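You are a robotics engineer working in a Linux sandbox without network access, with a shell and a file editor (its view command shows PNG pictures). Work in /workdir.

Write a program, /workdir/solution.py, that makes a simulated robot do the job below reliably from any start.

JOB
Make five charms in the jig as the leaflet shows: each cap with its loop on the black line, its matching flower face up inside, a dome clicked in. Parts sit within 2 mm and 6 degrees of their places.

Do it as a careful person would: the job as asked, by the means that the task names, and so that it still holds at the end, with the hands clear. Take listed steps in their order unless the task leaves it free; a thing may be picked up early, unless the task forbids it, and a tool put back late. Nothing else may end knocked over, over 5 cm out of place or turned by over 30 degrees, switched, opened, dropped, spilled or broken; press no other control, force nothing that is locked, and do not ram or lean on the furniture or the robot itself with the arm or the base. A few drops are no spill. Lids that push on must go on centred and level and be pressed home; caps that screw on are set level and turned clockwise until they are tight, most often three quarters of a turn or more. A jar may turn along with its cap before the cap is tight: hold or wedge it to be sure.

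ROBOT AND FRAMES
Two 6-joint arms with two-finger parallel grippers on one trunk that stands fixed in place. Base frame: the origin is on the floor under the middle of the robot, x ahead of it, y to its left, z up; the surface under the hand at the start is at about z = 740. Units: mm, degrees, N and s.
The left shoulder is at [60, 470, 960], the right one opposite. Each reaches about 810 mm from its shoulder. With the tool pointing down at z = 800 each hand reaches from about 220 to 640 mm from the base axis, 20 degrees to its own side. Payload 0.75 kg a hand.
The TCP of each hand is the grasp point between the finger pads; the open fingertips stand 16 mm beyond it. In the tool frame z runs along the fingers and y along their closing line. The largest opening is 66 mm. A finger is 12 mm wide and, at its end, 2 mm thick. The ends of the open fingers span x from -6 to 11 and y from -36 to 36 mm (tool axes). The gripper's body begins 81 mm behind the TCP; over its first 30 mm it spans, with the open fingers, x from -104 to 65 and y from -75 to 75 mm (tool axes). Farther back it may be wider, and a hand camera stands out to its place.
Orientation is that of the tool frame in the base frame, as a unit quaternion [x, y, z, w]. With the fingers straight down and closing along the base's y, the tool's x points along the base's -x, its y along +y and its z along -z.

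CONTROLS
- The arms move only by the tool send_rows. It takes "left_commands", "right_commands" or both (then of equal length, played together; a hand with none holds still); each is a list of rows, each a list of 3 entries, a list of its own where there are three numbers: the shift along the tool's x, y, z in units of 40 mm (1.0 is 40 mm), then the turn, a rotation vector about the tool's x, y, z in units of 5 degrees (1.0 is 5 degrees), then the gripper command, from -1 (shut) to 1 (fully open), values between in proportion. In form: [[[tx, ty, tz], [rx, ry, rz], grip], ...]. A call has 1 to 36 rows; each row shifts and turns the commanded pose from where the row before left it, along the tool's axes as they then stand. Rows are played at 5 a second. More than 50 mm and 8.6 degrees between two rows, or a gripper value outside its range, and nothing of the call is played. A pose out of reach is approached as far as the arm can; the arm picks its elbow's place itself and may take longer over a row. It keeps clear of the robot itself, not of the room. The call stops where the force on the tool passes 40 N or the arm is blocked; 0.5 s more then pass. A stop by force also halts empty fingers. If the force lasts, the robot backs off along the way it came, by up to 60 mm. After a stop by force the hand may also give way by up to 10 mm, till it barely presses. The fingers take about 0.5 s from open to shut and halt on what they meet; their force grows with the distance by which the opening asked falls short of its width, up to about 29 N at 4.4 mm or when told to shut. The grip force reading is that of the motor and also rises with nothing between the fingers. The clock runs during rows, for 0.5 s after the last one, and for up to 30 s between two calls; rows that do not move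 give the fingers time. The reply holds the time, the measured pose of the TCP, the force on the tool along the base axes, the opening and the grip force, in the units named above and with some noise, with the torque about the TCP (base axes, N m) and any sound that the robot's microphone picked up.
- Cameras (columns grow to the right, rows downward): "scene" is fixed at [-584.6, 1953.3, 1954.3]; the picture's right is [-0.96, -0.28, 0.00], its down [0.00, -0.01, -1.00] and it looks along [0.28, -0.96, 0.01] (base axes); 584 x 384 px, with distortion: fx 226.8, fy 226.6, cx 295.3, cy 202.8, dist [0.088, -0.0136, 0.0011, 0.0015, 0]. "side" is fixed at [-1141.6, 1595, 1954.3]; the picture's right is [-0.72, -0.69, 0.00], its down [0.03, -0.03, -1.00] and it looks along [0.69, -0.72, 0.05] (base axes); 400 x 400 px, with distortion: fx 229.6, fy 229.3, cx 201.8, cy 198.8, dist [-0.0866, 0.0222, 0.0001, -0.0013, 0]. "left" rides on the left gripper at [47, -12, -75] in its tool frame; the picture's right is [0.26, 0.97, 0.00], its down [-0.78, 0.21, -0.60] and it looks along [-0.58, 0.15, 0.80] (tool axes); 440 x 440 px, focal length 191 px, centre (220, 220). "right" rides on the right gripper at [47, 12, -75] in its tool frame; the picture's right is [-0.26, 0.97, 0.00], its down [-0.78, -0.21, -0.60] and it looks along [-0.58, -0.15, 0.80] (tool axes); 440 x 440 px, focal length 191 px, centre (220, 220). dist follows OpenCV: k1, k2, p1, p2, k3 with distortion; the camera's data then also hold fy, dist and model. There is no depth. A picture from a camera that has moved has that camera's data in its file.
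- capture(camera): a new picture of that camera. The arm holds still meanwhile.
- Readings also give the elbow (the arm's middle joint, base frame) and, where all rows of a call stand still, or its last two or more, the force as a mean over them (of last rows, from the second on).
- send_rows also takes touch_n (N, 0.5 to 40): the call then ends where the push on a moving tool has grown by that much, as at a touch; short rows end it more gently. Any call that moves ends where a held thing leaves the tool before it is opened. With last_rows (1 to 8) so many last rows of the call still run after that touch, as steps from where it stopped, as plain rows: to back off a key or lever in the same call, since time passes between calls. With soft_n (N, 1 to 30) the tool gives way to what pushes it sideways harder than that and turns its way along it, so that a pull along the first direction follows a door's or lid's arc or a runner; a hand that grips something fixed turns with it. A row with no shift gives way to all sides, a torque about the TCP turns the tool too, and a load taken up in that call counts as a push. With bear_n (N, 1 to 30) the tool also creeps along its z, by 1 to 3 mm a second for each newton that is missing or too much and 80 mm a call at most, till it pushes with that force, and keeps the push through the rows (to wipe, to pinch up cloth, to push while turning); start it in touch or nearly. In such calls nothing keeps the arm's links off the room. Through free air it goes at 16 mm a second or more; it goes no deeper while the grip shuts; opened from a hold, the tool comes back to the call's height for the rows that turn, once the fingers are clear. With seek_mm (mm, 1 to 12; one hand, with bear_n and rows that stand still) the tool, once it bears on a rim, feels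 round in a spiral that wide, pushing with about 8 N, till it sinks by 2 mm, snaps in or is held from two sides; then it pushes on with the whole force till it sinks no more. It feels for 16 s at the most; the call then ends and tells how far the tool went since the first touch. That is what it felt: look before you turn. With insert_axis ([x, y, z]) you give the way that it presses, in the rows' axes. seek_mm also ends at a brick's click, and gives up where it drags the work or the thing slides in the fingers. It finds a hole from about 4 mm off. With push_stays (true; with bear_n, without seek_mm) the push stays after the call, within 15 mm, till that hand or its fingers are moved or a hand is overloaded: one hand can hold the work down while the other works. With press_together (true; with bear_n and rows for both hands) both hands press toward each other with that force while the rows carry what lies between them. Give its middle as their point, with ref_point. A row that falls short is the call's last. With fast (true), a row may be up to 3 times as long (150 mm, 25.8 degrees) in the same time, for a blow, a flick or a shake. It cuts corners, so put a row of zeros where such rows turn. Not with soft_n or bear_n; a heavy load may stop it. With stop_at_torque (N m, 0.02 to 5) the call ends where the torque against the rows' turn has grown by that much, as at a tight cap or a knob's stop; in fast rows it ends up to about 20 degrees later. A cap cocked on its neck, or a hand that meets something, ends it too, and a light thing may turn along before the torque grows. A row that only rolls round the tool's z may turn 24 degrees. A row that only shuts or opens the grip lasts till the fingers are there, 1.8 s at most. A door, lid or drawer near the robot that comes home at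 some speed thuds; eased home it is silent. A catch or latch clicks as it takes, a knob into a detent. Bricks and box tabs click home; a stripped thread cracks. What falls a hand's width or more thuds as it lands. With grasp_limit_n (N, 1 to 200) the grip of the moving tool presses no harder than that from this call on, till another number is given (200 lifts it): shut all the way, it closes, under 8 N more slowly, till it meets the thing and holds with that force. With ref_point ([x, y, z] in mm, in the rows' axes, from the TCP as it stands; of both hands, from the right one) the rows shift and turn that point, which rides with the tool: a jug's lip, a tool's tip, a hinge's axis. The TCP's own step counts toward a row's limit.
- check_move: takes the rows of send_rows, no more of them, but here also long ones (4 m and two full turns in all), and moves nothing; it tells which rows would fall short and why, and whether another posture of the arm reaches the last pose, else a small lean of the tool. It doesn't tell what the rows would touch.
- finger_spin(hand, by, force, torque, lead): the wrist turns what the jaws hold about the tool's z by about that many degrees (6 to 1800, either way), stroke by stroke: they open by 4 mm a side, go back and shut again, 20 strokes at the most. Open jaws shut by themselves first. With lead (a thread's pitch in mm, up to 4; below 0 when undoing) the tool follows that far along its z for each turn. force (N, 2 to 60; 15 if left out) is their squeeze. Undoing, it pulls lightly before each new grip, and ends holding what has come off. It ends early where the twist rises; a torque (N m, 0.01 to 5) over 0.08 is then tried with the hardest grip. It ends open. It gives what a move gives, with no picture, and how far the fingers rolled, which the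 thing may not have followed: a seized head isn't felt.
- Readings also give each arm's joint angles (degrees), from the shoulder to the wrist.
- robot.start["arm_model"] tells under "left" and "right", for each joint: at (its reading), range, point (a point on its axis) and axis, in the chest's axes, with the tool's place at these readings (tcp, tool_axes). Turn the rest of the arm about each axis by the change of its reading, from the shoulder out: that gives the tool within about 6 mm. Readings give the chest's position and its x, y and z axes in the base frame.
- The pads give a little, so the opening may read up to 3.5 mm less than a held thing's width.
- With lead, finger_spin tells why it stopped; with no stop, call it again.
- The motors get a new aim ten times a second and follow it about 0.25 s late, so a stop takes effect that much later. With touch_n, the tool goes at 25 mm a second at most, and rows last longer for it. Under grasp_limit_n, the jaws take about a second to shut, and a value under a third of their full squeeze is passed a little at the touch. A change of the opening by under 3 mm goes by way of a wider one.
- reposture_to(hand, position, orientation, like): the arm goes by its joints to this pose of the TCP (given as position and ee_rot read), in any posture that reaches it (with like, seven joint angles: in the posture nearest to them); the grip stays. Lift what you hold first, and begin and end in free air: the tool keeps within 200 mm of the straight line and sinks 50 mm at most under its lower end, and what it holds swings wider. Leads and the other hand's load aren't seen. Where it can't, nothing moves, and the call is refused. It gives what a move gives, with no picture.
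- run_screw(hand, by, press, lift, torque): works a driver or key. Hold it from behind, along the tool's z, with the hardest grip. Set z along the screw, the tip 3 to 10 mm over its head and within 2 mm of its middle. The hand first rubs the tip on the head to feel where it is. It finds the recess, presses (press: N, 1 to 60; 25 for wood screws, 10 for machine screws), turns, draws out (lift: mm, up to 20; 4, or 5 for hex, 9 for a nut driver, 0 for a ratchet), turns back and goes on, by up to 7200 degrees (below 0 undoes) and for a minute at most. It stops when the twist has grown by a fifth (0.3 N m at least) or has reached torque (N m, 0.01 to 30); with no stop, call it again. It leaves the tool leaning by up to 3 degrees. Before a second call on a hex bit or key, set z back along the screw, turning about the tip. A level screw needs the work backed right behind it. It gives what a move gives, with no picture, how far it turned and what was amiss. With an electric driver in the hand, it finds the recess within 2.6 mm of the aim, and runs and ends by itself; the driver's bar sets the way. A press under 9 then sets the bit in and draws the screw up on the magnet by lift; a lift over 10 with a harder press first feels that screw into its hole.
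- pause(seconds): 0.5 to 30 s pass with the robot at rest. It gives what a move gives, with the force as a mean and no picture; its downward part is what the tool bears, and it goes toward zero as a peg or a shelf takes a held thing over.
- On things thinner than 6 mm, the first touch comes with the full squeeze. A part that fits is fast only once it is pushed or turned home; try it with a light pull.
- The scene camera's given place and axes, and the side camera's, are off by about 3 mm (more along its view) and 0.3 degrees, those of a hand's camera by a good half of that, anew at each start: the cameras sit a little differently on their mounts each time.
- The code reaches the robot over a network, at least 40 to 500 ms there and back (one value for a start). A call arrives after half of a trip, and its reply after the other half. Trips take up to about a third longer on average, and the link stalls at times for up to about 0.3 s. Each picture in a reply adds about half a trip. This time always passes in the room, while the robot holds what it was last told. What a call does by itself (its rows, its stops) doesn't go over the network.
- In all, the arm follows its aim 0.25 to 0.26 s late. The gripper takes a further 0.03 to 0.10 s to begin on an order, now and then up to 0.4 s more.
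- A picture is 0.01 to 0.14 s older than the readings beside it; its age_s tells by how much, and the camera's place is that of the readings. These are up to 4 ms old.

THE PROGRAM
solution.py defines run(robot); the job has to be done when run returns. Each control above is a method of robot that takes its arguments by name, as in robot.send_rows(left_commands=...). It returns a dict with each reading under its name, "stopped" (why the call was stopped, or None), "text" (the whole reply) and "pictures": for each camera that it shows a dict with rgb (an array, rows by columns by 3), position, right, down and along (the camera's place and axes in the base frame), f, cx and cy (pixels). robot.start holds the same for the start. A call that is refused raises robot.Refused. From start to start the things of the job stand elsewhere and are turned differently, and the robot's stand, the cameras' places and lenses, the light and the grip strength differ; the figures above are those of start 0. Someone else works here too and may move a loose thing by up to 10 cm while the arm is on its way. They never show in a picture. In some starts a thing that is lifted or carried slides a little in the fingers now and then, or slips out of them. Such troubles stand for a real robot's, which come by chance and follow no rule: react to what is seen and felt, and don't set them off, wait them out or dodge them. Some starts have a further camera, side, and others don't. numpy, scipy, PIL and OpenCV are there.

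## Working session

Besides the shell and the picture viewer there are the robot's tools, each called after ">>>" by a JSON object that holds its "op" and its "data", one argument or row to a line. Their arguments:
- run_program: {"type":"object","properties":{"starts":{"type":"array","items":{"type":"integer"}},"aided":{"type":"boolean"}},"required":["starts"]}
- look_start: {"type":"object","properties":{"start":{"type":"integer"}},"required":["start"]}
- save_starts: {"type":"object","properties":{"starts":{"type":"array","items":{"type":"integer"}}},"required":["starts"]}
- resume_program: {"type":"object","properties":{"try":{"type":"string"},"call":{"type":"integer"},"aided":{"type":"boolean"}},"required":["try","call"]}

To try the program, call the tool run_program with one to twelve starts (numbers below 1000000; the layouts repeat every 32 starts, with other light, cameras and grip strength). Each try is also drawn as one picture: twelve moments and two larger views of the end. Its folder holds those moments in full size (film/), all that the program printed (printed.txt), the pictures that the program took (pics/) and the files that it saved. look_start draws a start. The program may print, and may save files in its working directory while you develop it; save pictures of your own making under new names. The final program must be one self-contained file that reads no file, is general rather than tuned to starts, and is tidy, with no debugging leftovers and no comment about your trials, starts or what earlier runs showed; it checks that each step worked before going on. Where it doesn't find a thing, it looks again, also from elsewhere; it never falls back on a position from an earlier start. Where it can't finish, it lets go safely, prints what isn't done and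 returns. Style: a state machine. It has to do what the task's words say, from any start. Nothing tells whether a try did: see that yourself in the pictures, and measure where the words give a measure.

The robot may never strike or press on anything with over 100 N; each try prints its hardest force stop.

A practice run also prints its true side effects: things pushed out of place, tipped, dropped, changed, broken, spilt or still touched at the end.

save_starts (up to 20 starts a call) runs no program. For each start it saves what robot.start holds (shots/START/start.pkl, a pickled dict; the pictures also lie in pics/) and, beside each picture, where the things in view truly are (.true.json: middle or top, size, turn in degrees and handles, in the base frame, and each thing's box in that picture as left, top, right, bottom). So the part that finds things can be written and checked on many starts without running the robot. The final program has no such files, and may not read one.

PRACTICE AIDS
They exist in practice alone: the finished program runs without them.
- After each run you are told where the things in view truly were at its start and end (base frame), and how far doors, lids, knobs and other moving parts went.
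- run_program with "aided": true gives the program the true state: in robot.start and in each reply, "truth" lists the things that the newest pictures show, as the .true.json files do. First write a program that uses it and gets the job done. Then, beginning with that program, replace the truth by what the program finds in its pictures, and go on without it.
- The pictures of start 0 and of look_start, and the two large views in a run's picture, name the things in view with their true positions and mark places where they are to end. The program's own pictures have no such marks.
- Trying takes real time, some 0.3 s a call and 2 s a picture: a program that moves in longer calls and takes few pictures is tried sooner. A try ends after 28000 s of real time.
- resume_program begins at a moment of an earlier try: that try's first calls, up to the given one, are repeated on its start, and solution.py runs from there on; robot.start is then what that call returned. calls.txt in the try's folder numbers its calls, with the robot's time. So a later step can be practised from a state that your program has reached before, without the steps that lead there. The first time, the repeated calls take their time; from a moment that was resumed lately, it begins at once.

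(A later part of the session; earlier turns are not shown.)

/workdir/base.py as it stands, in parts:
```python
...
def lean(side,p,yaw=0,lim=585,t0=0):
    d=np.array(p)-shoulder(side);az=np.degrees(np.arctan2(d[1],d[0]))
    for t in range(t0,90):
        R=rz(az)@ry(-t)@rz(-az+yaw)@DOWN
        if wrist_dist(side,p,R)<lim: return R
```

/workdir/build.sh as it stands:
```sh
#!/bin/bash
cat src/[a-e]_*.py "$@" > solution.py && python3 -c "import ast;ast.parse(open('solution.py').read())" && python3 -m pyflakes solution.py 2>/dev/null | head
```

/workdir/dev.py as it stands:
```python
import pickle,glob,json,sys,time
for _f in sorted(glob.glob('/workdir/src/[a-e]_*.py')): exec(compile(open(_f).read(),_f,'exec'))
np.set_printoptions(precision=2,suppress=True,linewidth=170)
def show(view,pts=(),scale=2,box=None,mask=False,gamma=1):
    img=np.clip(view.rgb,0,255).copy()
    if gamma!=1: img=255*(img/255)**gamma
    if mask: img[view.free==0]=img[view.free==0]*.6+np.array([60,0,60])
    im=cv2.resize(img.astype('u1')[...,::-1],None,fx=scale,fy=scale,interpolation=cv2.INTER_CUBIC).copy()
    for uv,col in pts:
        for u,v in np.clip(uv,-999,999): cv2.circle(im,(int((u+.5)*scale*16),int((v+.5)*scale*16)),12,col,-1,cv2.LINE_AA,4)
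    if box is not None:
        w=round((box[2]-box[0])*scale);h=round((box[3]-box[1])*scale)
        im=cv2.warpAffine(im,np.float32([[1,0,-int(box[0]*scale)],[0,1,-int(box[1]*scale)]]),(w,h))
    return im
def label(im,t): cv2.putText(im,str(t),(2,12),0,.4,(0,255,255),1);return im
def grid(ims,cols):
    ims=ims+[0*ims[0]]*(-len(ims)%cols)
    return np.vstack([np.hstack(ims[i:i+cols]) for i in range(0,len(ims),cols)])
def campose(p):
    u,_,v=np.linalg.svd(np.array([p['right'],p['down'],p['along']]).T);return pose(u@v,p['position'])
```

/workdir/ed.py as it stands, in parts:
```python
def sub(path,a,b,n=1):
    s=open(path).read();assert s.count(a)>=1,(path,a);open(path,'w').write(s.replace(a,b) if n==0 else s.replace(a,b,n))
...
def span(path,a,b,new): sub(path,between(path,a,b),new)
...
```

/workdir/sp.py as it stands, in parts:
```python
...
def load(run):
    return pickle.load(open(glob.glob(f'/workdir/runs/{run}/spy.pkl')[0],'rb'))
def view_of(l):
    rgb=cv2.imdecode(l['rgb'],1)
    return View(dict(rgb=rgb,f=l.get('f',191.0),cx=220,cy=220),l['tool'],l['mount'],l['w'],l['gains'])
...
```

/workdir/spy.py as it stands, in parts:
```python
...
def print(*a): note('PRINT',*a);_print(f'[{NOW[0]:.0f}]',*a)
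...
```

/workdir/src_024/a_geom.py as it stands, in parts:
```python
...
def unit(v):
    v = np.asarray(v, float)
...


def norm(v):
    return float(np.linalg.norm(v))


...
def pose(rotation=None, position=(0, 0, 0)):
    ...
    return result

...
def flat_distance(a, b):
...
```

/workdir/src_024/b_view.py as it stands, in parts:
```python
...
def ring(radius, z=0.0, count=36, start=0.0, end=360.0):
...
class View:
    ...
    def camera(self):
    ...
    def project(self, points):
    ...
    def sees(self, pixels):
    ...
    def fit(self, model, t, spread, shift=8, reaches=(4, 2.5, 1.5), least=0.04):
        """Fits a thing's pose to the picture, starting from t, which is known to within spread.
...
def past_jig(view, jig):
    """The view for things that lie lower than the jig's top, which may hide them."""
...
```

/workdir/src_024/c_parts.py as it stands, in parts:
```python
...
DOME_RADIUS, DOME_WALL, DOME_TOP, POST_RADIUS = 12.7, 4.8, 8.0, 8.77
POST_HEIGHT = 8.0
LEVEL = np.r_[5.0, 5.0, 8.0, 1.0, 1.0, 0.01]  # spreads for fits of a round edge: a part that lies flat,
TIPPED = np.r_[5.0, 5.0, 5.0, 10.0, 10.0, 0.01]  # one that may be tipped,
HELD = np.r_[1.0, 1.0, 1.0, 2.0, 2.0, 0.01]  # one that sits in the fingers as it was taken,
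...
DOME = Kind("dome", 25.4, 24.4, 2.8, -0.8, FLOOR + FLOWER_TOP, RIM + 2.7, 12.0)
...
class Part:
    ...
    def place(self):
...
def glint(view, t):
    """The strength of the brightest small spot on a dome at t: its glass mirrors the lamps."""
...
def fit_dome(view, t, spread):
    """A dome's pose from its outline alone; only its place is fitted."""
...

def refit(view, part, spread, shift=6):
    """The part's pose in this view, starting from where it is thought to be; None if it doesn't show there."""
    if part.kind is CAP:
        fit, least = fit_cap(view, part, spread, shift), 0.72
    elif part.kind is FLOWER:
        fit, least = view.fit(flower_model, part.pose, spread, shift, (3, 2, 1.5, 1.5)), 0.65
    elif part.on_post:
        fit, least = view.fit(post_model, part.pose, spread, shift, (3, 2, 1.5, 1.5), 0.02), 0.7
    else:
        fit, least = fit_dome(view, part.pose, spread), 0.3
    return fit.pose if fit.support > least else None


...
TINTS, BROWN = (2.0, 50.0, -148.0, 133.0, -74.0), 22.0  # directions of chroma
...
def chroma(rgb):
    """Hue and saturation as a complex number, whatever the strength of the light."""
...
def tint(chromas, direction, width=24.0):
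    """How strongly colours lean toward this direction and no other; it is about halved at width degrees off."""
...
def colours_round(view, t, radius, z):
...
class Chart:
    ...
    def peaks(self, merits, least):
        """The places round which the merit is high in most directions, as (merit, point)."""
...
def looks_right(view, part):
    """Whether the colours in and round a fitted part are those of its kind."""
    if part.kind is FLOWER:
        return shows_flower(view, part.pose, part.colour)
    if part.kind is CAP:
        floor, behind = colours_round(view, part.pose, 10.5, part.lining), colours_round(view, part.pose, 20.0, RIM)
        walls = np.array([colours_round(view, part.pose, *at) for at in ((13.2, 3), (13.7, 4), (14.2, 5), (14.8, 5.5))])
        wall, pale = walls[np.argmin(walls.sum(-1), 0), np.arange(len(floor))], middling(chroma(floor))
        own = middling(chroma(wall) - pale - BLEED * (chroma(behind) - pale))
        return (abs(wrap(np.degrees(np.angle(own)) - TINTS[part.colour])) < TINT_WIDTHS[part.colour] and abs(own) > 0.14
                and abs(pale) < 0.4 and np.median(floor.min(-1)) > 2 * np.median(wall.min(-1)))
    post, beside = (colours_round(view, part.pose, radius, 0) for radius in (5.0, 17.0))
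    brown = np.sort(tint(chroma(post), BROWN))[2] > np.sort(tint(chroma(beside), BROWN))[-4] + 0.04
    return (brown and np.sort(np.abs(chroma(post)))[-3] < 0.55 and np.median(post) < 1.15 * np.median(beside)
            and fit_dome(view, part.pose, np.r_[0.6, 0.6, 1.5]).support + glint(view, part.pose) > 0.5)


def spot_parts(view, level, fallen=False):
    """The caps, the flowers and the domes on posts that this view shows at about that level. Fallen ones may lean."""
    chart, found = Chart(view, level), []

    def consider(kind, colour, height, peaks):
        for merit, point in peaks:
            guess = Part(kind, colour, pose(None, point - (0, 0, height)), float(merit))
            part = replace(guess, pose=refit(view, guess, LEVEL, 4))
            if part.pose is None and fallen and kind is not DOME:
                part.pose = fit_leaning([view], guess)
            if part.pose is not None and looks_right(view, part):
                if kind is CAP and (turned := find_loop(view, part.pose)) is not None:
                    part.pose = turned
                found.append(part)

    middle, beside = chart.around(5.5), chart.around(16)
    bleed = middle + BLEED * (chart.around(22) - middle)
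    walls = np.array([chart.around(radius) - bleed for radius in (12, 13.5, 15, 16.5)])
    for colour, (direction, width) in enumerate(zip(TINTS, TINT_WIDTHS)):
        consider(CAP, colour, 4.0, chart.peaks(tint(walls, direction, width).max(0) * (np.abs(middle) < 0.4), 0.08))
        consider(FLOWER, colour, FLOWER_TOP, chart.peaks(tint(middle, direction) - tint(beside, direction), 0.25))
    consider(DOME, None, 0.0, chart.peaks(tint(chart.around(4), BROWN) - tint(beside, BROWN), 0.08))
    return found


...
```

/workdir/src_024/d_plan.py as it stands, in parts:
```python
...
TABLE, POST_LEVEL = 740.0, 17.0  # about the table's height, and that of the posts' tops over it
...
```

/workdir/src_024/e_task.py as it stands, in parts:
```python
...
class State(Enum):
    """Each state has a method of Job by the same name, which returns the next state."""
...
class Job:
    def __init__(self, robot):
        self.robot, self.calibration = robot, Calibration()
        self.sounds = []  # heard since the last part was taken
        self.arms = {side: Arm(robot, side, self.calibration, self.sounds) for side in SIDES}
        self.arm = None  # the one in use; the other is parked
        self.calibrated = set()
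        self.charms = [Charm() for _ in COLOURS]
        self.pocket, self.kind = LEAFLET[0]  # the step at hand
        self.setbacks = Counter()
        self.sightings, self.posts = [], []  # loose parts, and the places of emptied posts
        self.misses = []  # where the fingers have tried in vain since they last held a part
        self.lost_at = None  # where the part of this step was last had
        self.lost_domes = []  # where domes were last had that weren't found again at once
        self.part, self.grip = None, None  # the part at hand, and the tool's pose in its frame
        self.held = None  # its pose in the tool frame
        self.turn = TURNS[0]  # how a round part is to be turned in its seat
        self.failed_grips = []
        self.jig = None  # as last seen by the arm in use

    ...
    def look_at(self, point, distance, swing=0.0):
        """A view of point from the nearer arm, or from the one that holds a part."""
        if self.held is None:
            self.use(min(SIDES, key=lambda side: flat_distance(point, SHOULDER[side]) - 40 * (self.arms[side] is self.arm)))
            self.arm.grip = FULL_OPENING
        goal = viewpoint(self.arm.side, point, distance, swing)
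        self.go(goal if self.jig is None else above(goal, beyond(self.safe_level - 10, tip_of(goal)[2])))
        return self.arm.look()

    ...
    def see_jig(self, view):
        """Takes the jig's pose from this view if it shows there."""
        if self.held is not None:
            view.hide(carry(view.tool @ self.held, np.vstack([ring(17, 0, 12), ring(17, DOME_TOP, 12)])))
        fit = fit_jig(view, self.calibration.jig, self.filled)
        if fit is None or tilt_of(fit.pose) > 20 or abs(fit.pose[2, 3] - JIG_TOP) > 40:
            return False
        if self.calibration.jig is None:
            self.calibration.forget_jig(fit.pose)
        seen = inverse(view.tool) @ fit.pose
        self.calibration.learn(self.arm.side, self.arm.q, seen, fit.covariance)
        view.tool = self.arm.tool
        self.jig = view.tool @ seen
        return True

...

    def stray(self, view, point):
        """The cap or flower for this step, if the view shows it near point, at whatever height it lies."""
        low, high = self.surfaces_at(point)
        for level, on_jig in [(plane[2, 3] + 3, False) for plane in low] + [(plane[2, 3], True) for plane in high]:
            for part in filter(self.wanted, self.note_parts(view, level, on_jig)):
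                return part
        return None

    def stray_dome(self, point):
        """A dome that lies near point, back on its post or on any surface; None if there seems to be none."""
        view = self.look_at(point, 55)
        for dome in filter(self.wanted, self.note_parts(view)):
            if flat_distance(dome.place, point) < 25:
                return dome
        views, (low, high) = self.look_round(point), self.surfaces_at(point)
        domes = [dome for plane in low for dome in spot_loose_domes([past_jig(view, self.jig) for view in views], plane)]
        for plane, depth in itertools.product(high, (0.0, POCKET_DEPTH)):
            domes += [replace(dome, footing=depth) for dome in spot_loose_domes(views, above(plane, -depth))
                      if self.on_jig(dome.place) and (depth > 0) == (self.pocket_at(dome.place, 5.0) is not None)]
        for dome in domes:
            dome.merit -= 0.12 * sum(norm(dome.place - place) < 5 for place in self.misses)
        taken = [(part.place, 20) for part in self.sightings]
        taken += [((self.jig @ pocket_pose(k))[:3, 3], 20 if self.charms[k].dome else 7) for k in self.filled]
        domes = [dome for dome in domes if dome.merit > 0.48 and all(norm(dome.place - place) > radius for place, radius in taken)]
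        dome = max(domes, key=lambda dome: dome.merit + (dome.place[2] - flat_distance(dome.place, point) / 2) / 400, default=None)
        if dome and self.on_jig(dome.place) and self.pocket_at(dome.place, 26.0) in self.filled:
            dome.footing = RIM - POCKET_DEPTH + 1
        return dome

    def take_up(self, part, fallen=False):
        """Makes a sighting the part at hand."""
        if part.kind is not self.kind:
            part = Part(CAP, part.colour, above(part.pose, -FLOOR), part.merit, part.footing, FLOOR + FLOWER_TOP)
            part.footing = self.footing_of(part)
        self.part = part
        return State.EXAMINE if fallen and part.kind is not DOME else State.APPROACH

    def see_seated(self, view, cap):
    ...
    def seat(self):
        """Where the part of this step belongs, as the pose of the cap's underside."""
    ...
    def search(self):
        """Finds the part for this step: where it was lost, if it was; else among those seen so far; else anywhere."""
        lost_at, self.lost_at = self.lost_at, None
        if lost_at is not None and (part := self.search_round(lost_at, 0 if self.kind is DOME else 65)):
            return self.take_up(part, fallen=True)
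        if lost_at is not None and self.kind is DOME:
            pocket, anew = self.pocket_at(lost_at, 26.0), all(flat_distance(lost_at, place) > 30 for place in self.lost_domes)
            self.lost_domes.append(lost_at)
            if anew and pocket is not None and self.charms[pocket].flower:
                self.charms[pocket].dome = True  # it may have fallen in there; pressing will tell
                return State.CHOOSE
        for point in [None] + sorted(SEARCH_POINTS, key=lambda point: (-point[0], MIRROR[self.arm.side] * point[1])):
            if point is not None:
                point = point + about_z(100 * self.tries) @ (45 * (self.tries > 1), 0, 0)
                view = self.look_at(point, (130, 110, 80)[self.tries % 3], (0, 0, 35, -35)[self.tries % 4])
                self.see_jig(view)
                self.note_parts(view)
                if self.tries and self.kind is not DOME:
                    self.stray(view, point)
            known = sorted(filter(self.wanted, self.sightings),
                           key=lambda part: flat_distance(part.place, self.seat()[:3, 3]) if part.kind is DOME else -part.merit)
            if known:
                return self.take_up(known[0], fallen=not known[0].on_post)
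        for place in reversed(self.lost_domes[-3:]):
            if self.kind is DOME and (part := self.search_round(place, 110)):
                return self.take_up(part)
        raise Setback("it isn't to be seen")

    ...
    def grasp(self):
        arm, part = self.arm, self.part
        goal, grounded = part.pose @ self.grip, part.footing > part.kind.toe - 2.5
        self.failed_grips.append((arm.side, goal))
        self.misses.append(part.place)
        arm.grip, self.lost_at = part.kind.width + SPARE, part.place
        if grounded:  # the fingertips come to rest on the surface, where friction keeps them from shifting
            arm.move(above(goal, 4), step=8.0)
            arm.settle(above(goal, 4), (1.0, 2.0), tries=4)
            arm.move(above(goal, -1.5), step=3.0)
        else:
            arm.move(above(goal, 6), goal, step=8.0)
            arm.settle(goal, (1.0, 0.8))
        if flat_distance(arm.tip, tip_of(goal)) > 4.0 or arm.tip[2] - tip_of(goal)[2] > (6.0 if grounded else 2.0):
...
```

```bash
cd /workdir && cat sp.py t_pd.py t_sp.py spy.py ed.py; ls runs | tail -30; ls runs/024_start206
```

```text
from dev import *
def load(run):
    return pickle.load(open(glob.glob(f'/workdir/runs/{run}/spy.pkl')[0],'rb'))
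def view_of(l):
    rgb=cv2.imdecode(l['rgb'],1)
    return View(dict(rgb=rgb,f=l.get('f',191.0),cx=220,cy=220),l['tool'],l['mount'],l['w'],l['gains'])
def looks(L,t0=0,t1=1e9,tag=None): return [l for l in L if l['what']=='look' and t0<=l['t']<=t1 and (tag is None or l['tag']==tag)]
def rows(L,t0=0,t1=1e9,tag=None): return [l for l in L if l['what']=='rows' and t0<=l['t']<=t1 and (tag is None or l['tag']==tag)]
from sp import *
ims=[]
for r,t0,t1 in [a.split(',') for a in sys.argv[1:]]:
    L=load(r);N=[l['t'] for l in L if l['what']=='note' and "isn't where" in l['text'] and float(t0)<=l['t']<=float(t1)]
    for t in N:
        l=looks(L,t-.1,t+.1)[-1];v=view_of(l);p=l['part'];k={'cap':CAP,'flower':FLOWER,'dome':DOME}[l['kind']]
        x=min([x for x in l['truth'] if l['kind'][:3] in x[0]],key=lambda x:flat_distance(x[1],p[:3,3]),default=None)
        part=Part(k,l['pocket'],p);w=past_jig(v,l['jig']);f=w.fit(post_model,p,LEVEL,10,(3,2,1.5,1.5),.02) if k is DOME else fit_cap(w,part,LEVEL,10)
        post, beside = (colours_round(v, f.pose, radius, 0) for radius in (5.0, 17.0))
        print(r,t,p[:3,3].round(),x,'fit',f.pose[:3,3].round(),round(f.support,2),'brown',np.sort(tint(chroma(post), BROWN))[2].round(2),np.sort(tint(chroma(beside), BROWN))[-4].round(2),np.sort(np.abs(chroma(post)))[-3].round(2),(np.median(post)/np.median(beside)).round(2),round(fit_dome(w,f.pose,np.r_[0.6, 0.6, 1.5]).support,2),round(glint(w,f.pose),2))
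        uv=v.project(carry(p,ring(8.8,0,24)));c=uv.mean(0);ims.append(label(show(v,[(uv,(0,255,0)),(v.project(carry(f.pose,ring(8.8,0,24))),(0,0,255))],2.5,(c[0]-60,c[1]-60,c[0]+60,c[1]+60)),f"{r[4:]} {t:.0f}"))
cv2.imwrite('v/a.png',grid(ims,5))
from sp import *
from multiprocessing import Pool
import collections
if len(sys.argv)>2: exec(open(sys.argv[2]).read())
def one(d):
    L=pickle.load(open(d+'/spy.pkl','rb'));out=[];fp=[];off=None;orig=None
    D=[np.array(x[1]) for l in L if l['what']=='look' for x in l['truth'] or [] if 'dome' in x[0] and x[1][2]==761]
    for n,l in enumerate([l for l in L if l['what']=='look']):
        if l['tag'] not in('approach','search') or not l['truth']: continue
        J=[x for x in l['truth'] if 'jig' in x[0]]
        if J and l['jig'] is not None:
            o=l['jig'][:3,3]-np.array(J[0][1])-(0,0,10)
            if norm(o)<22: off=o
        if off is None: continue
        v=view_of(l);T=[x for x in l['truth'] if 'jig' not in x[0]]
        low=[x for x in T if x[1][2]<747]
        ps=spot_parts(v,757+off[2])
        if low: ps+=spot_parts(v,740+off[2])
        for x in T:
            p=np.array(x[1])+off;k=CAP if 'cap' in x[0] else FLOWER if 'disc' in x[0] else DOME
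            if x[1][2]>763 or x[3]>10 or not v.sees(v.project(p+ring(19,0,12))).all() or unit(v.camera[:3,3]-p)[2]<.65 or norm(v.camera[:3,3]-p)>230: continue
            if jig_distance(l['jig'],p)<30: continue
            col=None if k is DOME else COLOURS.index(x[0].split()[0])
            out.append((k.name,col,x[1][2]<752,any(q.kind is k and q.colour==col and flat_distance(q.place,p)<16 for q in ps),d,l['t']))
        for q in ps:
            if q.kind is DOME and -15<q.place[2]-740<60 and not any(flat_distance(q.place,x+off)<20 for x in D): fp.append((d[5:],round(l['t']),'dome',q.place.round(0),round(q.merit,2)))
            if q.kind is not DOME and not any(COLOURS[q.colour] in x[0] and flat_distance(q.place,np.array(x[1])+off)<22 for x in T) and -15<q.place[2]-740<60 and jig_distance(l['jig'],q.place)>3: fp.append((d[5:],round(l['t']),q.kind.name,COLOURS[q.colour],q.place.round(0),round(q.merit,2)))
    return out,fp
if __name__=='__main__':
    R=Pool(2).map(one,sorted(glob.glob(f'runs/{sys.argv[1]}_start*')));c=collections.defaultdict(list)
    for o,f in R:
        for x in o: c[x[0],-1 if x[1] is None else x[1],x[2]].append(x[3])
    print(' '.join(f"{k[0]}{k[1]}{'low' if k[2] else ''}:{sum(v)}/{len(v)}" for k,v in sorted(c.items())))
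    F=sum((f for o,f in R),[]);print(len(F),'false');[print(x) for x in F[:30]]
    pickle.dump(R,open('sp_res.pkl','wb'))


# ---- development log
import pickle,time as _time,traceback as _tb
np.set_printoptions(precision=2,suppress=True,linewidth=170)
SPY=[];TAG=[''];JOB=[None];NOW=[0.0]
_read0,_look0,_init0=Arm._read,Arm.look,Job.__init__
def _truth(r):
    t=r.get('truth')
    if not t: return None
    if isinstance(t,dict): t=t.get('things',t)
    try: return [(x['name'],x['centre'],x['yaw'],x.get('tilt')) for x in t if any(k in x['name'] for k in ('cap','disc','dome','jig'))]
    except Exception: return t
LAST=[None]
def _read1(a,r):
    _read0(a,r);s=a.side;NOW[0]=r['time']
    if hasattr(a,'aim'): SPY.append(dict(what='rows',tag=TAG[0],side=s,t=r['time'],real=_time.time(),aim=a.aim.copy(),q=a.q,lag={k:v.copy() for k,v in a.lag.items()},tool=a.tool,f=np.array(r[s+'_ft_force']),tq=np.array(r[s+'_ft_torque']),w=a.opening,gf=r[s+'_grasp_force'],grip=a.grip,stopped=r['stopped'],truth=_truth(r),text='\n'.join(l for l in r['text'].splitlines() if not l.startswith(('left_','right_','time','chest','head pan','right joints','left joints')))))
def _look1(a):
    v=_look0(a);j=JOB[0];p=j.part
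    SPY.append(dict(what='look',tag=TAG[0],side=a.side,t=NOW[0],real=_time.time(),q=a.q,tool=v.tool,w=a.opening,rgb=cv2.imencode('.png',(v.rgb/a.gains).round().clip(0,255).astype('u1'))[1],gains=a.gains,mount=v.mount,jig=j.jig,cal=a.calibration.state.copy(),pocket=j.pocket,kind=j.kind.name,held=j.held,part=None if p is None else p.pose,footing=None if p is None else p.footing,cap=j.charm.cap,truth=LAST[0],flower=j.charm.flower,filled=[k for k,c in enumerate(j.charms) if c.cap is not None]));return v
class _Robot:
    def __init__(s,r): s.r=r
    def __getattr__(s,k): return getattr(s.r,k)
    def capture(s,**k):
        x=s.r.capture(**k);LAST[0]=_truth(x);NOW[0]=x.get('time',NOW[0]);return x
def _init1(j,robot): JOB[0]=j;_init0(j,_Robot(robot))
Arm._read,Arm.look,Job.__init__=_read1,_look1,_init1
def note(*a): SPY.append(dict(what='note',tag=TAG[0],t=NOW[0],text=' '.join(str(x) for x in a)))
_print=print
def print(*a): note('PRINT',*a);_print(f'[{NOW[0]:.0f}]',*a)
def _wrap(name):
    f=getattr(Job,name)
    def g(j):
        TAG[0]=name;note('>',name,COLOURS[j.pocket],j.kind.name);r=f(j)
        if name=='approach' and r is State.GRASP: T=j.part.pose@j.grip;note('  ',j.arm.side,'at',j.part.place.round(0),'foot',j.part.footing,'tilt',round(tilt_of(j.part.pose)),'lean',round(np.degrees(np.arcsin(-T[2,0]))),'reach',round(norm(wrist_of(j.arm.side,T))),'q',joints_at(j.arm.side,T).round(0))
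        if name=='carry' and r is State.PLACE: T=j.release_pose(j.turn);note('   reach',round(norm(wrist_of(j.arm.side,T))),'q',joints_at(j.arm.side,T).round(0))
        return r
    setattr(Job,name,g)
for _n in 'wake calibrate choose search examine approach grasp carry place set_down check_cap check_flower centre press recover finish'.split(): _wrap(_n)
_held0=Job.see_held
def _held1(j,v):
    b=j.held;_held0(j,v);note('   held',difference(b,j.held),j.arm.opening)
Job.see_held=_held1
_settle0=Arm.settle
def _settle1(a,goal,tol,point=TIP,*x,**k):
    n=len(SPY);e0=carry(a.tool,point)-carry(goal,point);r=_settle0(a,goal,tol,point,*x,**k);note('   settle',r,len(SPY)-n,e0,carry(a.tool,point)-carry(goal,point));return r
Arm.settle=_settle1
_seated0=seated_cap
def seated_cap(v,cap):
    r=_seated0(v,cap);note('   seated',None if r is None else difference(JOB[0].jig@pocket_pose(cap.colour),r));return r
_run0=run
def run(robot):
    t0=_time.time();c0=_time.process_time()
    try: _run0(robot)
    except Exception: print(_tb.format_exc()[-1200:])
    finally:
        pickle.dump(SPY,open('spy.pkl','wb'));open('notes.txt','w').write('\n'.join(f"{l['t']:6.1f} {l['text']}" for l in SPY if l['what']=='note'))
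        _print('sim',NOW[0],'real',round(_time.time()-t0),'cpu',round(_time.process_time()-c0),'calls',sum(l['what']=='rows' for l in SPY),'looks',sum(l['what']=='look' for l in SPY))
def sub(path,a,b,n=1):
    s=open(path).read();assert s.count(a)>=1,(path,a);open(path,'w').write(s.replace(a,b) if n==0 else s.replace(a,b,n))
def between(path,a,b):
    s=open(path).read();i=s.index(a);return s[i:s.index(b,i)] if b else s[i:]
def span(path,a,b,new): sub(path,between(path,a,b),new)
G,V,C,A,P,T=('src/'+n+'.py' for n in 'a_geom b_view c_parts d_arm d_plan e_task'.split())
022_start167
022_start170
022_start172
022_start175
022_start178
022_start181
022_start184
022_start187
023_start160
023_start163
023_start167
023_start170
023_start172
023_start175
023_start178
023_start181
023_start184
023_start187
024_start192
024_start193
024_start194
024_start196
024_start198
024_start201
024_start205
024_start206
024_start208
024_start211
024_start212
024_start214
calls.txt
film
film.png
notes.txt
pics
printed.txt
solution.py
spy.pkl
```

```bash
cd /workdir && cat dev.py | head -40 && cat > t_post.py <<'EOF'
from sp import *
from multiprocessing import Pool
def one(d):
    L=pickle.load(open(d+'/spy.pkl','rb'));out=[];off=None
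    LL=[l for l in L if l['what']=='look' and l['truth']]
    orig={}
    for l in LL:
        for x in l['truth']:
            if 'jig' not in x[0] and 755<x[1][2]<763 and l['t']<60: orig[(round(x[1][0]/8),round(x[1][1]/8))]=(x[0],np.array(x[1],float))
    O=[]
    for n,p in orig.values():
        if all(flat_distance(p,q)>15 for _,q in O): O.append((n,p))
    for l in LL:
        if l['tag'] not in('approach','search','calibrate'): continue
        J=[x for x in l['truth'] if 'jig' in x[0]]
        if J and l['jig'] is not None:
            o=l['jig'][:3,3]-np.array(J[0][1])-(0,0,10)
            if norm(o)<22: off=o
        if off is None or l['t']<40: continue
        v=past_jig(view_of(l),l['jig'])
        for n,p0 in O:
            p=np.r_[p0[:2],757]+off
            e=v.camera[:3,3]-p
            if not v.sees(v.project(p+ring(17,0,12))).mean()>.8 or unit(e)[2]<.6 or norm(e)>260: continue
            here=[x for x in l['truth'] if flat_distance(x[1],p0)<12 and x[1][2]<765]
            if here and 'dome' not in here[0][0]: continue
            f=v.fit(post_model,pose(None,p),LEVEL,10,(3,2,1.5,1.5),.02)
            if f.support<.7: out.append((bool(here),d[5:],l['t'],norm(e),f.support,0,0,0,0,0,0));continue
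            post, beside = (colours_round(v, f.pose, radius, 0) for radius in (5.0, 17.0))
            out.append((bool(here),d[5:],l['t'],norm(e),f.support,np.sort(tint(chroma(post), BROWN))[2],np.sort(tint(chroma(beside), BROWN))[-4],np.sort(np.abs(chroma(post)))[-3],np.median(post)/np.median(beside),fit_dome(v,f.pose,np.r_[0.6, 0.6, 1.5]).support,glint(v,f.pose)))
    return out
if __name__=='__main__':
    R=sum(Pool(2).map(one,sorted(glob.glob('runs/024_start*')+glob.glob('runs/020_start*'))),[])
    pickle.dump(R,open('post_res.pkl','wb'));print(len(R))
EOF
time python3 t_post.py
```

```text
import pickle,glob,json,sys,time
for _f in sorted(glob.glob('/workdir/src/[a-e]_*.py')): exec(compile(open(_f).read(),_f,'exec'))
np.set_printoptions(precision=2,suppress=True,linewidth=170)
def show(view,pts=(),scale=2,box=None,mask=False,gamma=1):
    img=np.clip(view.rgb,0,255).copy()
    if gamma!=1: img=255*(img/255)**gamma
    if mask: img[view.free==0]=img[view.free==0]*.6+np.array([60,0,60])
    im=cv2.resize(img.astype('u1')[...,::-1],None,fx=scale,fy=scale,interpolation=cv2.INTER_CUBIC).copy()
    for uv,col in pts:
        for u,v in np.clip(uv,-999,999): cv2.circle(im,(int((u+.5)*scale*16),int((v+.5)*scale*16)),12,col,-1,cv2.LINE_AA,4)
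    if box is not None:
        w=round((box[2]-box[0])*scale);h=round((box[3]-box[1])*scale)
        im=cv2.warpAffine(im,np.float32([[1,0,-int(box[0]*scale)],[0,1,-int(box[1]*scale)]]),(w,h))
    return im
def label(im,t): cv2.putText(im,str(t),(2,12),0,.4,(0,255,255),1);return im
def grid(ims,cols):
    ims=ims+[0*ims[0]]*(-len(ims)%cols)
    return np.vstack([np.hstack(ims[i:i+cols]) for i in range(0,len(ims),cols)])
def campose(p):
    u,_,v=np.linalg.svd(np.array([p['right'],p['down'],p['along']]).T);return pose(u@v,p['position'])
1149
real	3m24.543s
user	2m25.818s
sys	0m16.727s
```

```bash
cd /workdir && cat > t_post2.py <<'EOF'
import pickle,numpy as np
np.set_printoptions(precision=2,suppress=True,linewidth=170)
R=pickle.load(open('post_res.pkl','rb'))
A=np.array([[r[0],*r[3:]] for r in R],float);names=np.array([r[1] for r in R]);T=np.array([r[2] for r in R])
q=[0,1,5,25,50,75,95,99,100]
for near in (1,0):
  for lab in (1,0):
    m=(A[:,0]==lab)&((A[:,1]<140)==near);ok=m&(A[:,2]>=.7)
    print('near' if near else 'far','dome' if lab else 'empty',m.sum(),'fit ok',ok.sum())
    for n,v in (('brown',A[:,3]-A[:,4]),('sat',A[:,5]),('ratio',A[:,6]),('outl',A[:,7]),('glint',A[:,8]),('sum',A[:,7]+A[:,8])): print('   ',n,np.percentile(v[ok],q))
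EOF
python3 t_post2.py
```

```text
near dome 201 fit ok 201
    brown [0.1  0.11 0.12 0.15 0.18 0.21 0.25 0.27 0.3 ]
    sat [0.15 0.17 0.19 0.23 0.25 0.28 0.31 0.34 0.36]
    ratio [0.54 0.58 0.6  0.66 0.71 0.75 0.84 1.12 1.19]
    outl [0.24 0.3  0.37 0.45 0.51 0.57 0.66 0.73 0.83]
    glint [0.03 0.1  0.21 0.58 0.75 0.86 1.05 1.17 1.24]
    sum [0.53 0.64 0.76 1.07 1.24 1.39 1.57 1.82 1.92]
near empty 172 fit ok 144
    brown [0.   0.09 0.15 0.19 0.26 0.28 0.4  0.45 0.45]
    sat [0.15 0.24 0.28 0.34 0.43 0.48 0.53 0.54 0.55]
    ratio [0.38 0.42 0.48 0.94 1.42 1.47 1.55 1.79 1.9 ]
    outl [0.11 0.13 0.16 0.2  0.22 0.26 0.31 0.34 0.36]
    glint [-0.06 -0.    0.01  0.04  0.07  0.11  0.2   0.35  0.41]
    sum [0.18 0.19 0.21 0.25 0.3  0.35 0.47 0.57 0.61]
far dome 202 fit ok 202
    brown [0.03 0.06 0.08 0.17 0.2  0.23 0.27 0.31 0.33]
    sat [0.16 0.17 0.18 0.24 0.27 0.29 0.34 0.36 0.4 ]
    ratio [0.6  0.61 0.63 0.67 0.7  0.74 0.81 0.93 0.94]
    outl [0.24 0.29 0.35 0.44 0.51 0.57 0.63 0.68 0.7 ]
    glint [0.01 0.02 0.05 0.3  0.67 0.85 1.05 1.18 1.22]
    sum [0.3  0.43 0.53 0.79 1.19 1.35 1.6  1.75 1.81]
far empty 574 fit ok 519
    brown [0.   0.07 0.14 0.18 0.21 0.25 0.43 0.46 0.47]
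    sat [0.22 0.23 0.28 0.33 0.36 0.42 0.51 0.54 0.58]
    ratio [0.41 0.48 0.52 0.71 1.37 1.44 1.5  1.57 1.63]
    outl [0.12 0.14 0.17 0.24 0.3  0.35 0.43 0.48 0.62]
    glint [-0.06 -0.05 -0.01  0.04  0.08  0.11  0.18  0.21  0.22]
    sum [0.16 0.18 0.21 0.3  0.38 0.45 0.55 0.6  0.7 ]
```

```bash
cd /workdir && grep -n -B22 -A25 "missed" runs/024_start192/notes.txt | cut -c1-200; cat t_g.py; python3 t_sk.py 024 | cut -c1-220
```

```text
25- 124.3    held [ 0.22 -0.02  0.35  0.99  0.75 -0.  ] 23.8
26- 124.3 > carry red flower
27- 127.7    held [-0.15  0.04 -0.03 -0.05 -0.23 -0.  ] 23.8
28- 127.7    reach 579 q [ 49.  63.  46.   9.  33. -18.]
29- 127.7 > place red flower
30- 130.6    settle True 1 [-0.19 -1.63 -2.11] [ 0.48  0.67 -0.36]
31- 133.4    settle True 1 [ 0.71 -0.8   0.18] [-0.59  0.14  0.2 ]
32- 136.9 > check_flower red flower
33- 136.9 > choose red flower
34- 136.9 > search red dome
35- 136.9 > approach red dome
36- 143.7    right at [ 470. -213.  752.] foot -8.0 tilt 0 lean 0 reach 487 q [32. 42. 84. -0. 54.  2.]
37- 143.7 > grasp red dome
38- 146.2    settle True 0 [0.16 0.48 0.35] [0.16 0.48 0.35]
39- 149.8    held [-0.63 -0.96 -0.17  0.    0.    0.  ] 24.4
40- 149.8 > carry red dome
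41- 149.8 > set_down red dome
42- 153.6    settle True 0 [-1.22 -0.62 -1.19] [-1.22 -0.62 -1.19]
43- 165.2 > approach red dome
44- 175.4    left at [369. -39. 736.] foot 0.0 tilt 0 lean 18 reach 535 q [59. 53. 67.  0. 42. -2.]
45- 175.4 > grasp red dome
46- 180.6    settle True 2 [ 0.09  1.51 -1.61] [ 0.65  0.29 -0.9 ]
47: 188.0 PRINT Red dome: the fingers missed it.
48- 188.0 > recover red dome
49- 191.4 > search red dome
50- 212.4 > approach red dome
51- 222.4    left at [328.   9. 735.] foot 0.0 tilt 0 lean 18 reach 481 q [ 56.  44.  86.  17.  36. -46.]
52- 222.4 > grasp red dome
53- 224.3    settle True 0 [ 0.02 -0.05 -0.44] [ 0.02 -0.05 -0.44]
54- 232.4    held [ 0.27  0.52 -0.08  0.    0.    0.  ] 24.4
55- 232.4 > carry red dome
56- 236.3    held [ 0.09 -0.13 -0.15  0.    0.    0.  ] 24.4
57- 236.3    reach 536 q [ 40.  49.  67.   7.  45. -25.]
58- 236.3 > place red dome
59- 239.3    settle True 1 [-0.04  0.45 -1.89] [ 0.28  0.02 -1.59]
60- 241.8    settle True 1 [0.65 0.26 0.28] [ 0.15 -0.41  0.39]
61- 245.7 > press red dome
62- 250.2    settle True 0 [ 0.24 -0.53  0.1 ] [ 0.24 -0.53  0.1 ]
63- 254.1 > check_cap red dome
64- 254.1    seated [ 0.3  -0.92 -0.02 -0.04 -0.01 -2.92]
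65- 254.1 > choose red cap
66- 254.1 > search yellow cap
67- 254.1 > approach yellow cap
68- 261.3    left at [469. 167. 750.] foot -8.0 tilt 0 lean 6 reach 501 q [38. 44. 80. -7. 54. 68.]
69- 261.3 > grasp yellow cap
70- 264.9    settle True 1 [-0.3   0.2   1.54] [ 0.16 -0.57  0.12]
71- 268.3    held [-0.56  0.21 -0.68  0.09 -0.63 -0.06] 30.9
72- 268.3 > carry yellow cap
from sp import *
import sys
L=load(sys.argv[1]);t0,t1=float(sys.argv[2]),float(sys.argv[3]);ims=[]
for l in L:
    if not t0<=l['t']<=t1: continue
    if l['what']=='note': print('      #',l['text']);continue
    tip=tip_of(l['tool'])
    s=' '.join(f"{x[0][:12]} {np.array(x[1])} {x[2]} t{x[3]}" for x in l['truth'] or [] if 'jig' not in x[0] and flat_distance(x[1],tip)<35)
    if l['what']=='rows': print(f"{l['t']:.1f} {l['side'][0]} {l['tag'][:5]} tip {tip.round(1)} hd {heading_of(l['tool']):.0f} w {l['w']} f {l['f'].round(0)} {s} {' '.join(x for x in l['text'].splitlines() if 'heard' in x)}")
    else:
        print(f"{l['t']:.1f} LOOK {s}");v=view_of(l);pts=[]
        if l['held'] is not None: pts=[(v.project(carry(l['tool']@l['held'],ring(12.7,0,24))),(255,255,0))]
        elif l['part'] is not None: pts=[(v.project(carry(l['part'],ring(12.7,0,24))),(0,255,0))]
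        ims.append(label(show(v,pts,1.5,(90,20,350,280)),f"{l['t']:.0f} {l['tag']}"))
if ims: cv2.imwrite('v/a.png',grid(ims[:8],4))
start192 red-1@place/c103 red-3@place/d246 yel+0@place/c277 blu+0@place/c304 gre-1@place/c331 pur+0@place/c365 yel-3@place/d567 !Yel4 yel+0@place/c609
start193 red+0@place/c154 yel+0@place/c348 blu+0@place/c376 gre+0@place/c453 pur+0@place/c526
start194 red+0@place/c168 yel-1@place/c311 blu+1@place/c391 gre+1@place/c432 pur+0@place/c465
start196 red+1@place/c105 red-2@place/d172 yel+1@place/c211 blu+1@place/c276 gre+0@place/c308 pur+0@place/c342 blu+3@place/d544 !Blu5 blu+0@place/c586 pur-2@place/d655
start198 red+0@place/c135 yel+0@place/c240 blu+0@place/c275 gre+0@place/c338 pur+0@place/c372 yel+4@place/d553 !Yel4 yel-1@place/c594
start201 red+0@place/c127 yel+0@place/c244 blu+0@place/c304 gre+0@place/c374 pur+0@place/c441 gre-2@place/d675
start205 red+0@place/c147 yel+0@place/c282 blu+0@place/c347 gre+1@place/c439 pur+0@place/c477
start206 red+0@place/c217 red+2@press/d322 yel-1@place/c406 blu+0@place/c465 gre-1@place/c505 pur+0@place/c542 blu+6@place/d788 !Blu5 blu+2@place/c834
start208 red-1@place/c156 yel-1@place/c312 blu-2@place/c390 gre+0@place/c481 pur-1@place/c511
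start211 red+0@place/c137 yel+0@place/c307 blu-1@place/c364 gre+1@place/c394 pur+1@place/c424
start212 red-1@place/c183 yel-1@place/c322 blu+0@place/c364 gre+0@place/c431 pur+0@place/c462 yel+2@place/d620
start214 red+0@place/c99 yel+1@place/c208 blu-1@place/c237 gre-1@place/c306 pur-1@place/c370 pur+1@place/f511
```

```bash
cd /workdir && cat > e1.py <<'EOF'
from ed import *
span(C,"    post, beside = (colours_round(view, part.pose, radius, 0)","def spot_parts",
'''    post, beside = (colours_round(view, part.pose, radius, 0) for radius in (5.0, 17.0))
    brown = np.sort(tint(chroma(post), BROWN))[2] > np.sort(tint(chroma(beside), BROWN))[-4] + 0.04
    dimmed = np.median(post) < 1.15 * np.median(beside)
    return np.sort(np.abs(chroma(post)))[-3] < 0.55 and glassiness(view, part.pose) > (0.5 if brown and dimmed else 0.8)


''')
sub(C,'''def refit(view, part, spread, shift=6):''','''def glassiness(view, t):
    """How clearly a dome shows at t, by its outline and its glint."""
    return fit_dome(view, t, np.r_[0.6, 0.6, 1.5]).support + glint(view, t)


def refit(view, part, spread, shift=6):''')
sub(C,'''                    part.pose = turned
                found.append(part)''','''                    part.pose = turned
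                found.append(replace(part, merit=glassiness(view, part.pose)) if kind is DOME else part)''')
sub(C,"POST_HEIGHT = 8.0\n","POST_HEIGHT = 8.0\nSURE_GLASS = 0.7  # a bare post never looks as glassy\n")
sub(C,"tint(beside, BROWN), 0.08))","tint(beside, BROWN), 0.06))")
sub(T,'''            return False
        return -15 < part.place[2] - TABLE < 60
''','''            return False
        if part.kind is DOME and part.merit < SURE_GLASS and any(flat_distance(part.place, post) < 15 for post in self.posts):
            return False
        return -15 < part.place[2] - TABLE < 60
''')
sub(T,'''            known = sorted(filter(self.wanted, self.sightings),
                           key=lambda part: flat_distance(part.place, self.seat()[:3, 3]) if part.kind is DOME else -part.merit)
            if known:
                return self.take_up(known[0], fallen=not known[0].on_post)
''','''            if part := max(filter(self.wanted, self.sightings), key=self.promise, default=None):
                return self.take_up(part, fallen=not part.on_post)
''')
sub(T,'''    def stray(self, view, point):''','''    def promise(self, part):
        """How good a choice a sighting is: clear, not yet tried in vain, and, among domes, near."""
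        tried = 0.12 * sum(norm(part.place - place) < (15 if part.on_post else 5) for place in self.misses)
        if part.kind is DOME and part.on_post:
            return min(part.merit, SURE_GLASS) - tried - flat_distance(part.place, self.seat()[:3, 3]) / 2000
        return part.merit - tried

    def stray(self, view, point):''')
sub(T,'''        for dome in domes:
            dome.merit -= 0.12 * sum(norm(dome.place - place) < 5 for place in self.misses)
''','')
sub(T,'''        domes = [dome for dome in domes if dome.merit > 0.48 and all(norm(dome.place - place) > radius for place, radius in taken)]
        dome = max(domes, key=lambda dome: dome.merit + (dome.place[2] - flat_distance(dome.place, point) / 2) / 400, default=None)
''','''        domes = [dome for dome in domes if self.promise(dome) > 0.48 and all(norm(dome.place - at) > gap for at, gap in taken)]
        dome = max(domes, default=None,
                   key=lambda dome: self.promise(dome) + (dome.place[2] - flat_distance(dome.place, point) / 2) / 400)
''')
sub(T,'''        self.misses.append(part.place)
        arm.grip''','''        arm.grip''')
sub(T,'''        self.part = part
        return State.EXAMINE if fallen''','''        self.part = part
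        self.misses.append(part.place)
        return State.EXAMINE if fallen''')
sub(T,"# where the fingers have tried in vain since they last held a part","# where the hand has gone for a part since it last held one")
EOF
python3 e1.py && grep -n "misses" src/*.py
```

```text
src/e_task.py:66:        self.misses = []  # where the hand has gone for a part since it last held one
src/e_task.py:254:        tried = 0.12 * sum(norm(part.place - place) < (15 if part.on_post else 5) for place in self.misses)
src/e_task.py:293:        self.misses.append(part.place)
src/e_task.py:428:        gains, misses = [], 0
src/e_task.py:439:            elif (misses := misses + 1) == 2:
src/e_task.py:565:        self.failed_grips, self.misses = [], []
```

```bash
cd /workdir && cat > e1.py <<'EOF'
from ed import *
sub(C,'''    consider(DOME, None, 0.0, chart.peaks(''','''    if not fallen:
        consider(DOME, None, 0.0, chart.peaks(''')
sub(C,"if part.pose is None and fallen and kind is not DOME:","if part.pose is None and fallen:")
sub(C,'''"""The caps, the flowers and the domes on posts that this view shows at about that level. Fallen ones may lean."""''','''"""The parts that this view shows at about that level: all kinds on their posts, or fallen caps and flowers."""''')
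EOF
python3 e1.py && time python3 t_sp.py 024 && ./build.sh spy.py && python3 t_smoke.py | tail -3
```

```text
cap0:26/26 cap0low:13/13 cap1:25/25 cap1low:12/12 cap2:42/42 cap2low:6/6 cap3:29/29 cap3low:6/6 cap4:53/53 cap4low:6/6 dome-1:196/209 dome-1low:0/8 flower0:24/24 flower1:28/28 flower2:56/56 flower3:28/28 flower4:19/19
11 false
('024_start196', 224, 'dome', array([743., 155., 755.]), 0.58)
('024_start198', 291, 'dome', array([743., 137., 752.]), 0.53)
('024_start205', 229, 'flower', 'yellow', array([528., 132., 758.]), 0.3)
('024_start205', 358, 'flower', 'yellow', array([ 732., -243.,  751.]), 0.25)
('024_start205', 388, 'dome', array([ 733., -242.,  757.]), 0.58)
('024_start206', 154, 'cap', 'blue', array([560., 212., 737.]), 0.43)
('024_start208', 77, 'dome', array([ 764., -298.,  756.]), 0.61)
('024_start208', 397, 'dome', array([ 764., -324.,  757.]), 0.59)
('024_start208', 397, 'dome', array([ 765., -298.,  757.]), 0.52)
('024_start208', 427, 'dome', array([ 766., -325.,  761.]), 0.57)
('024_start208', 427, 'dome', array([ 765., -299.,  761.]), 0.68)
022_start172 ('blue charm cap', [405.0, -62.0, 771.0], -141.0, 3) EXAMINE [404. -60. 761.] 0 [404. -60. 761.] 2 0.0 GRASP
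022_start163 ('red charm cap', [377.0, -76.0, 743.0], -56.0, 0) EXAMINE [373. -78. 739.] 0 [373. -78. 740.] 0 -8.0 GRASP
022_start181 ('yellow charm cap', [482.0, 158.0, 756.0], -98.0, 27) EXAMINE [482. 153. 748.] 24 [482. 153. 750.] 31 -2.5447697932318 GRASP
real	4m31.809s
user	3m43.891s
sys	0m13.678s
```

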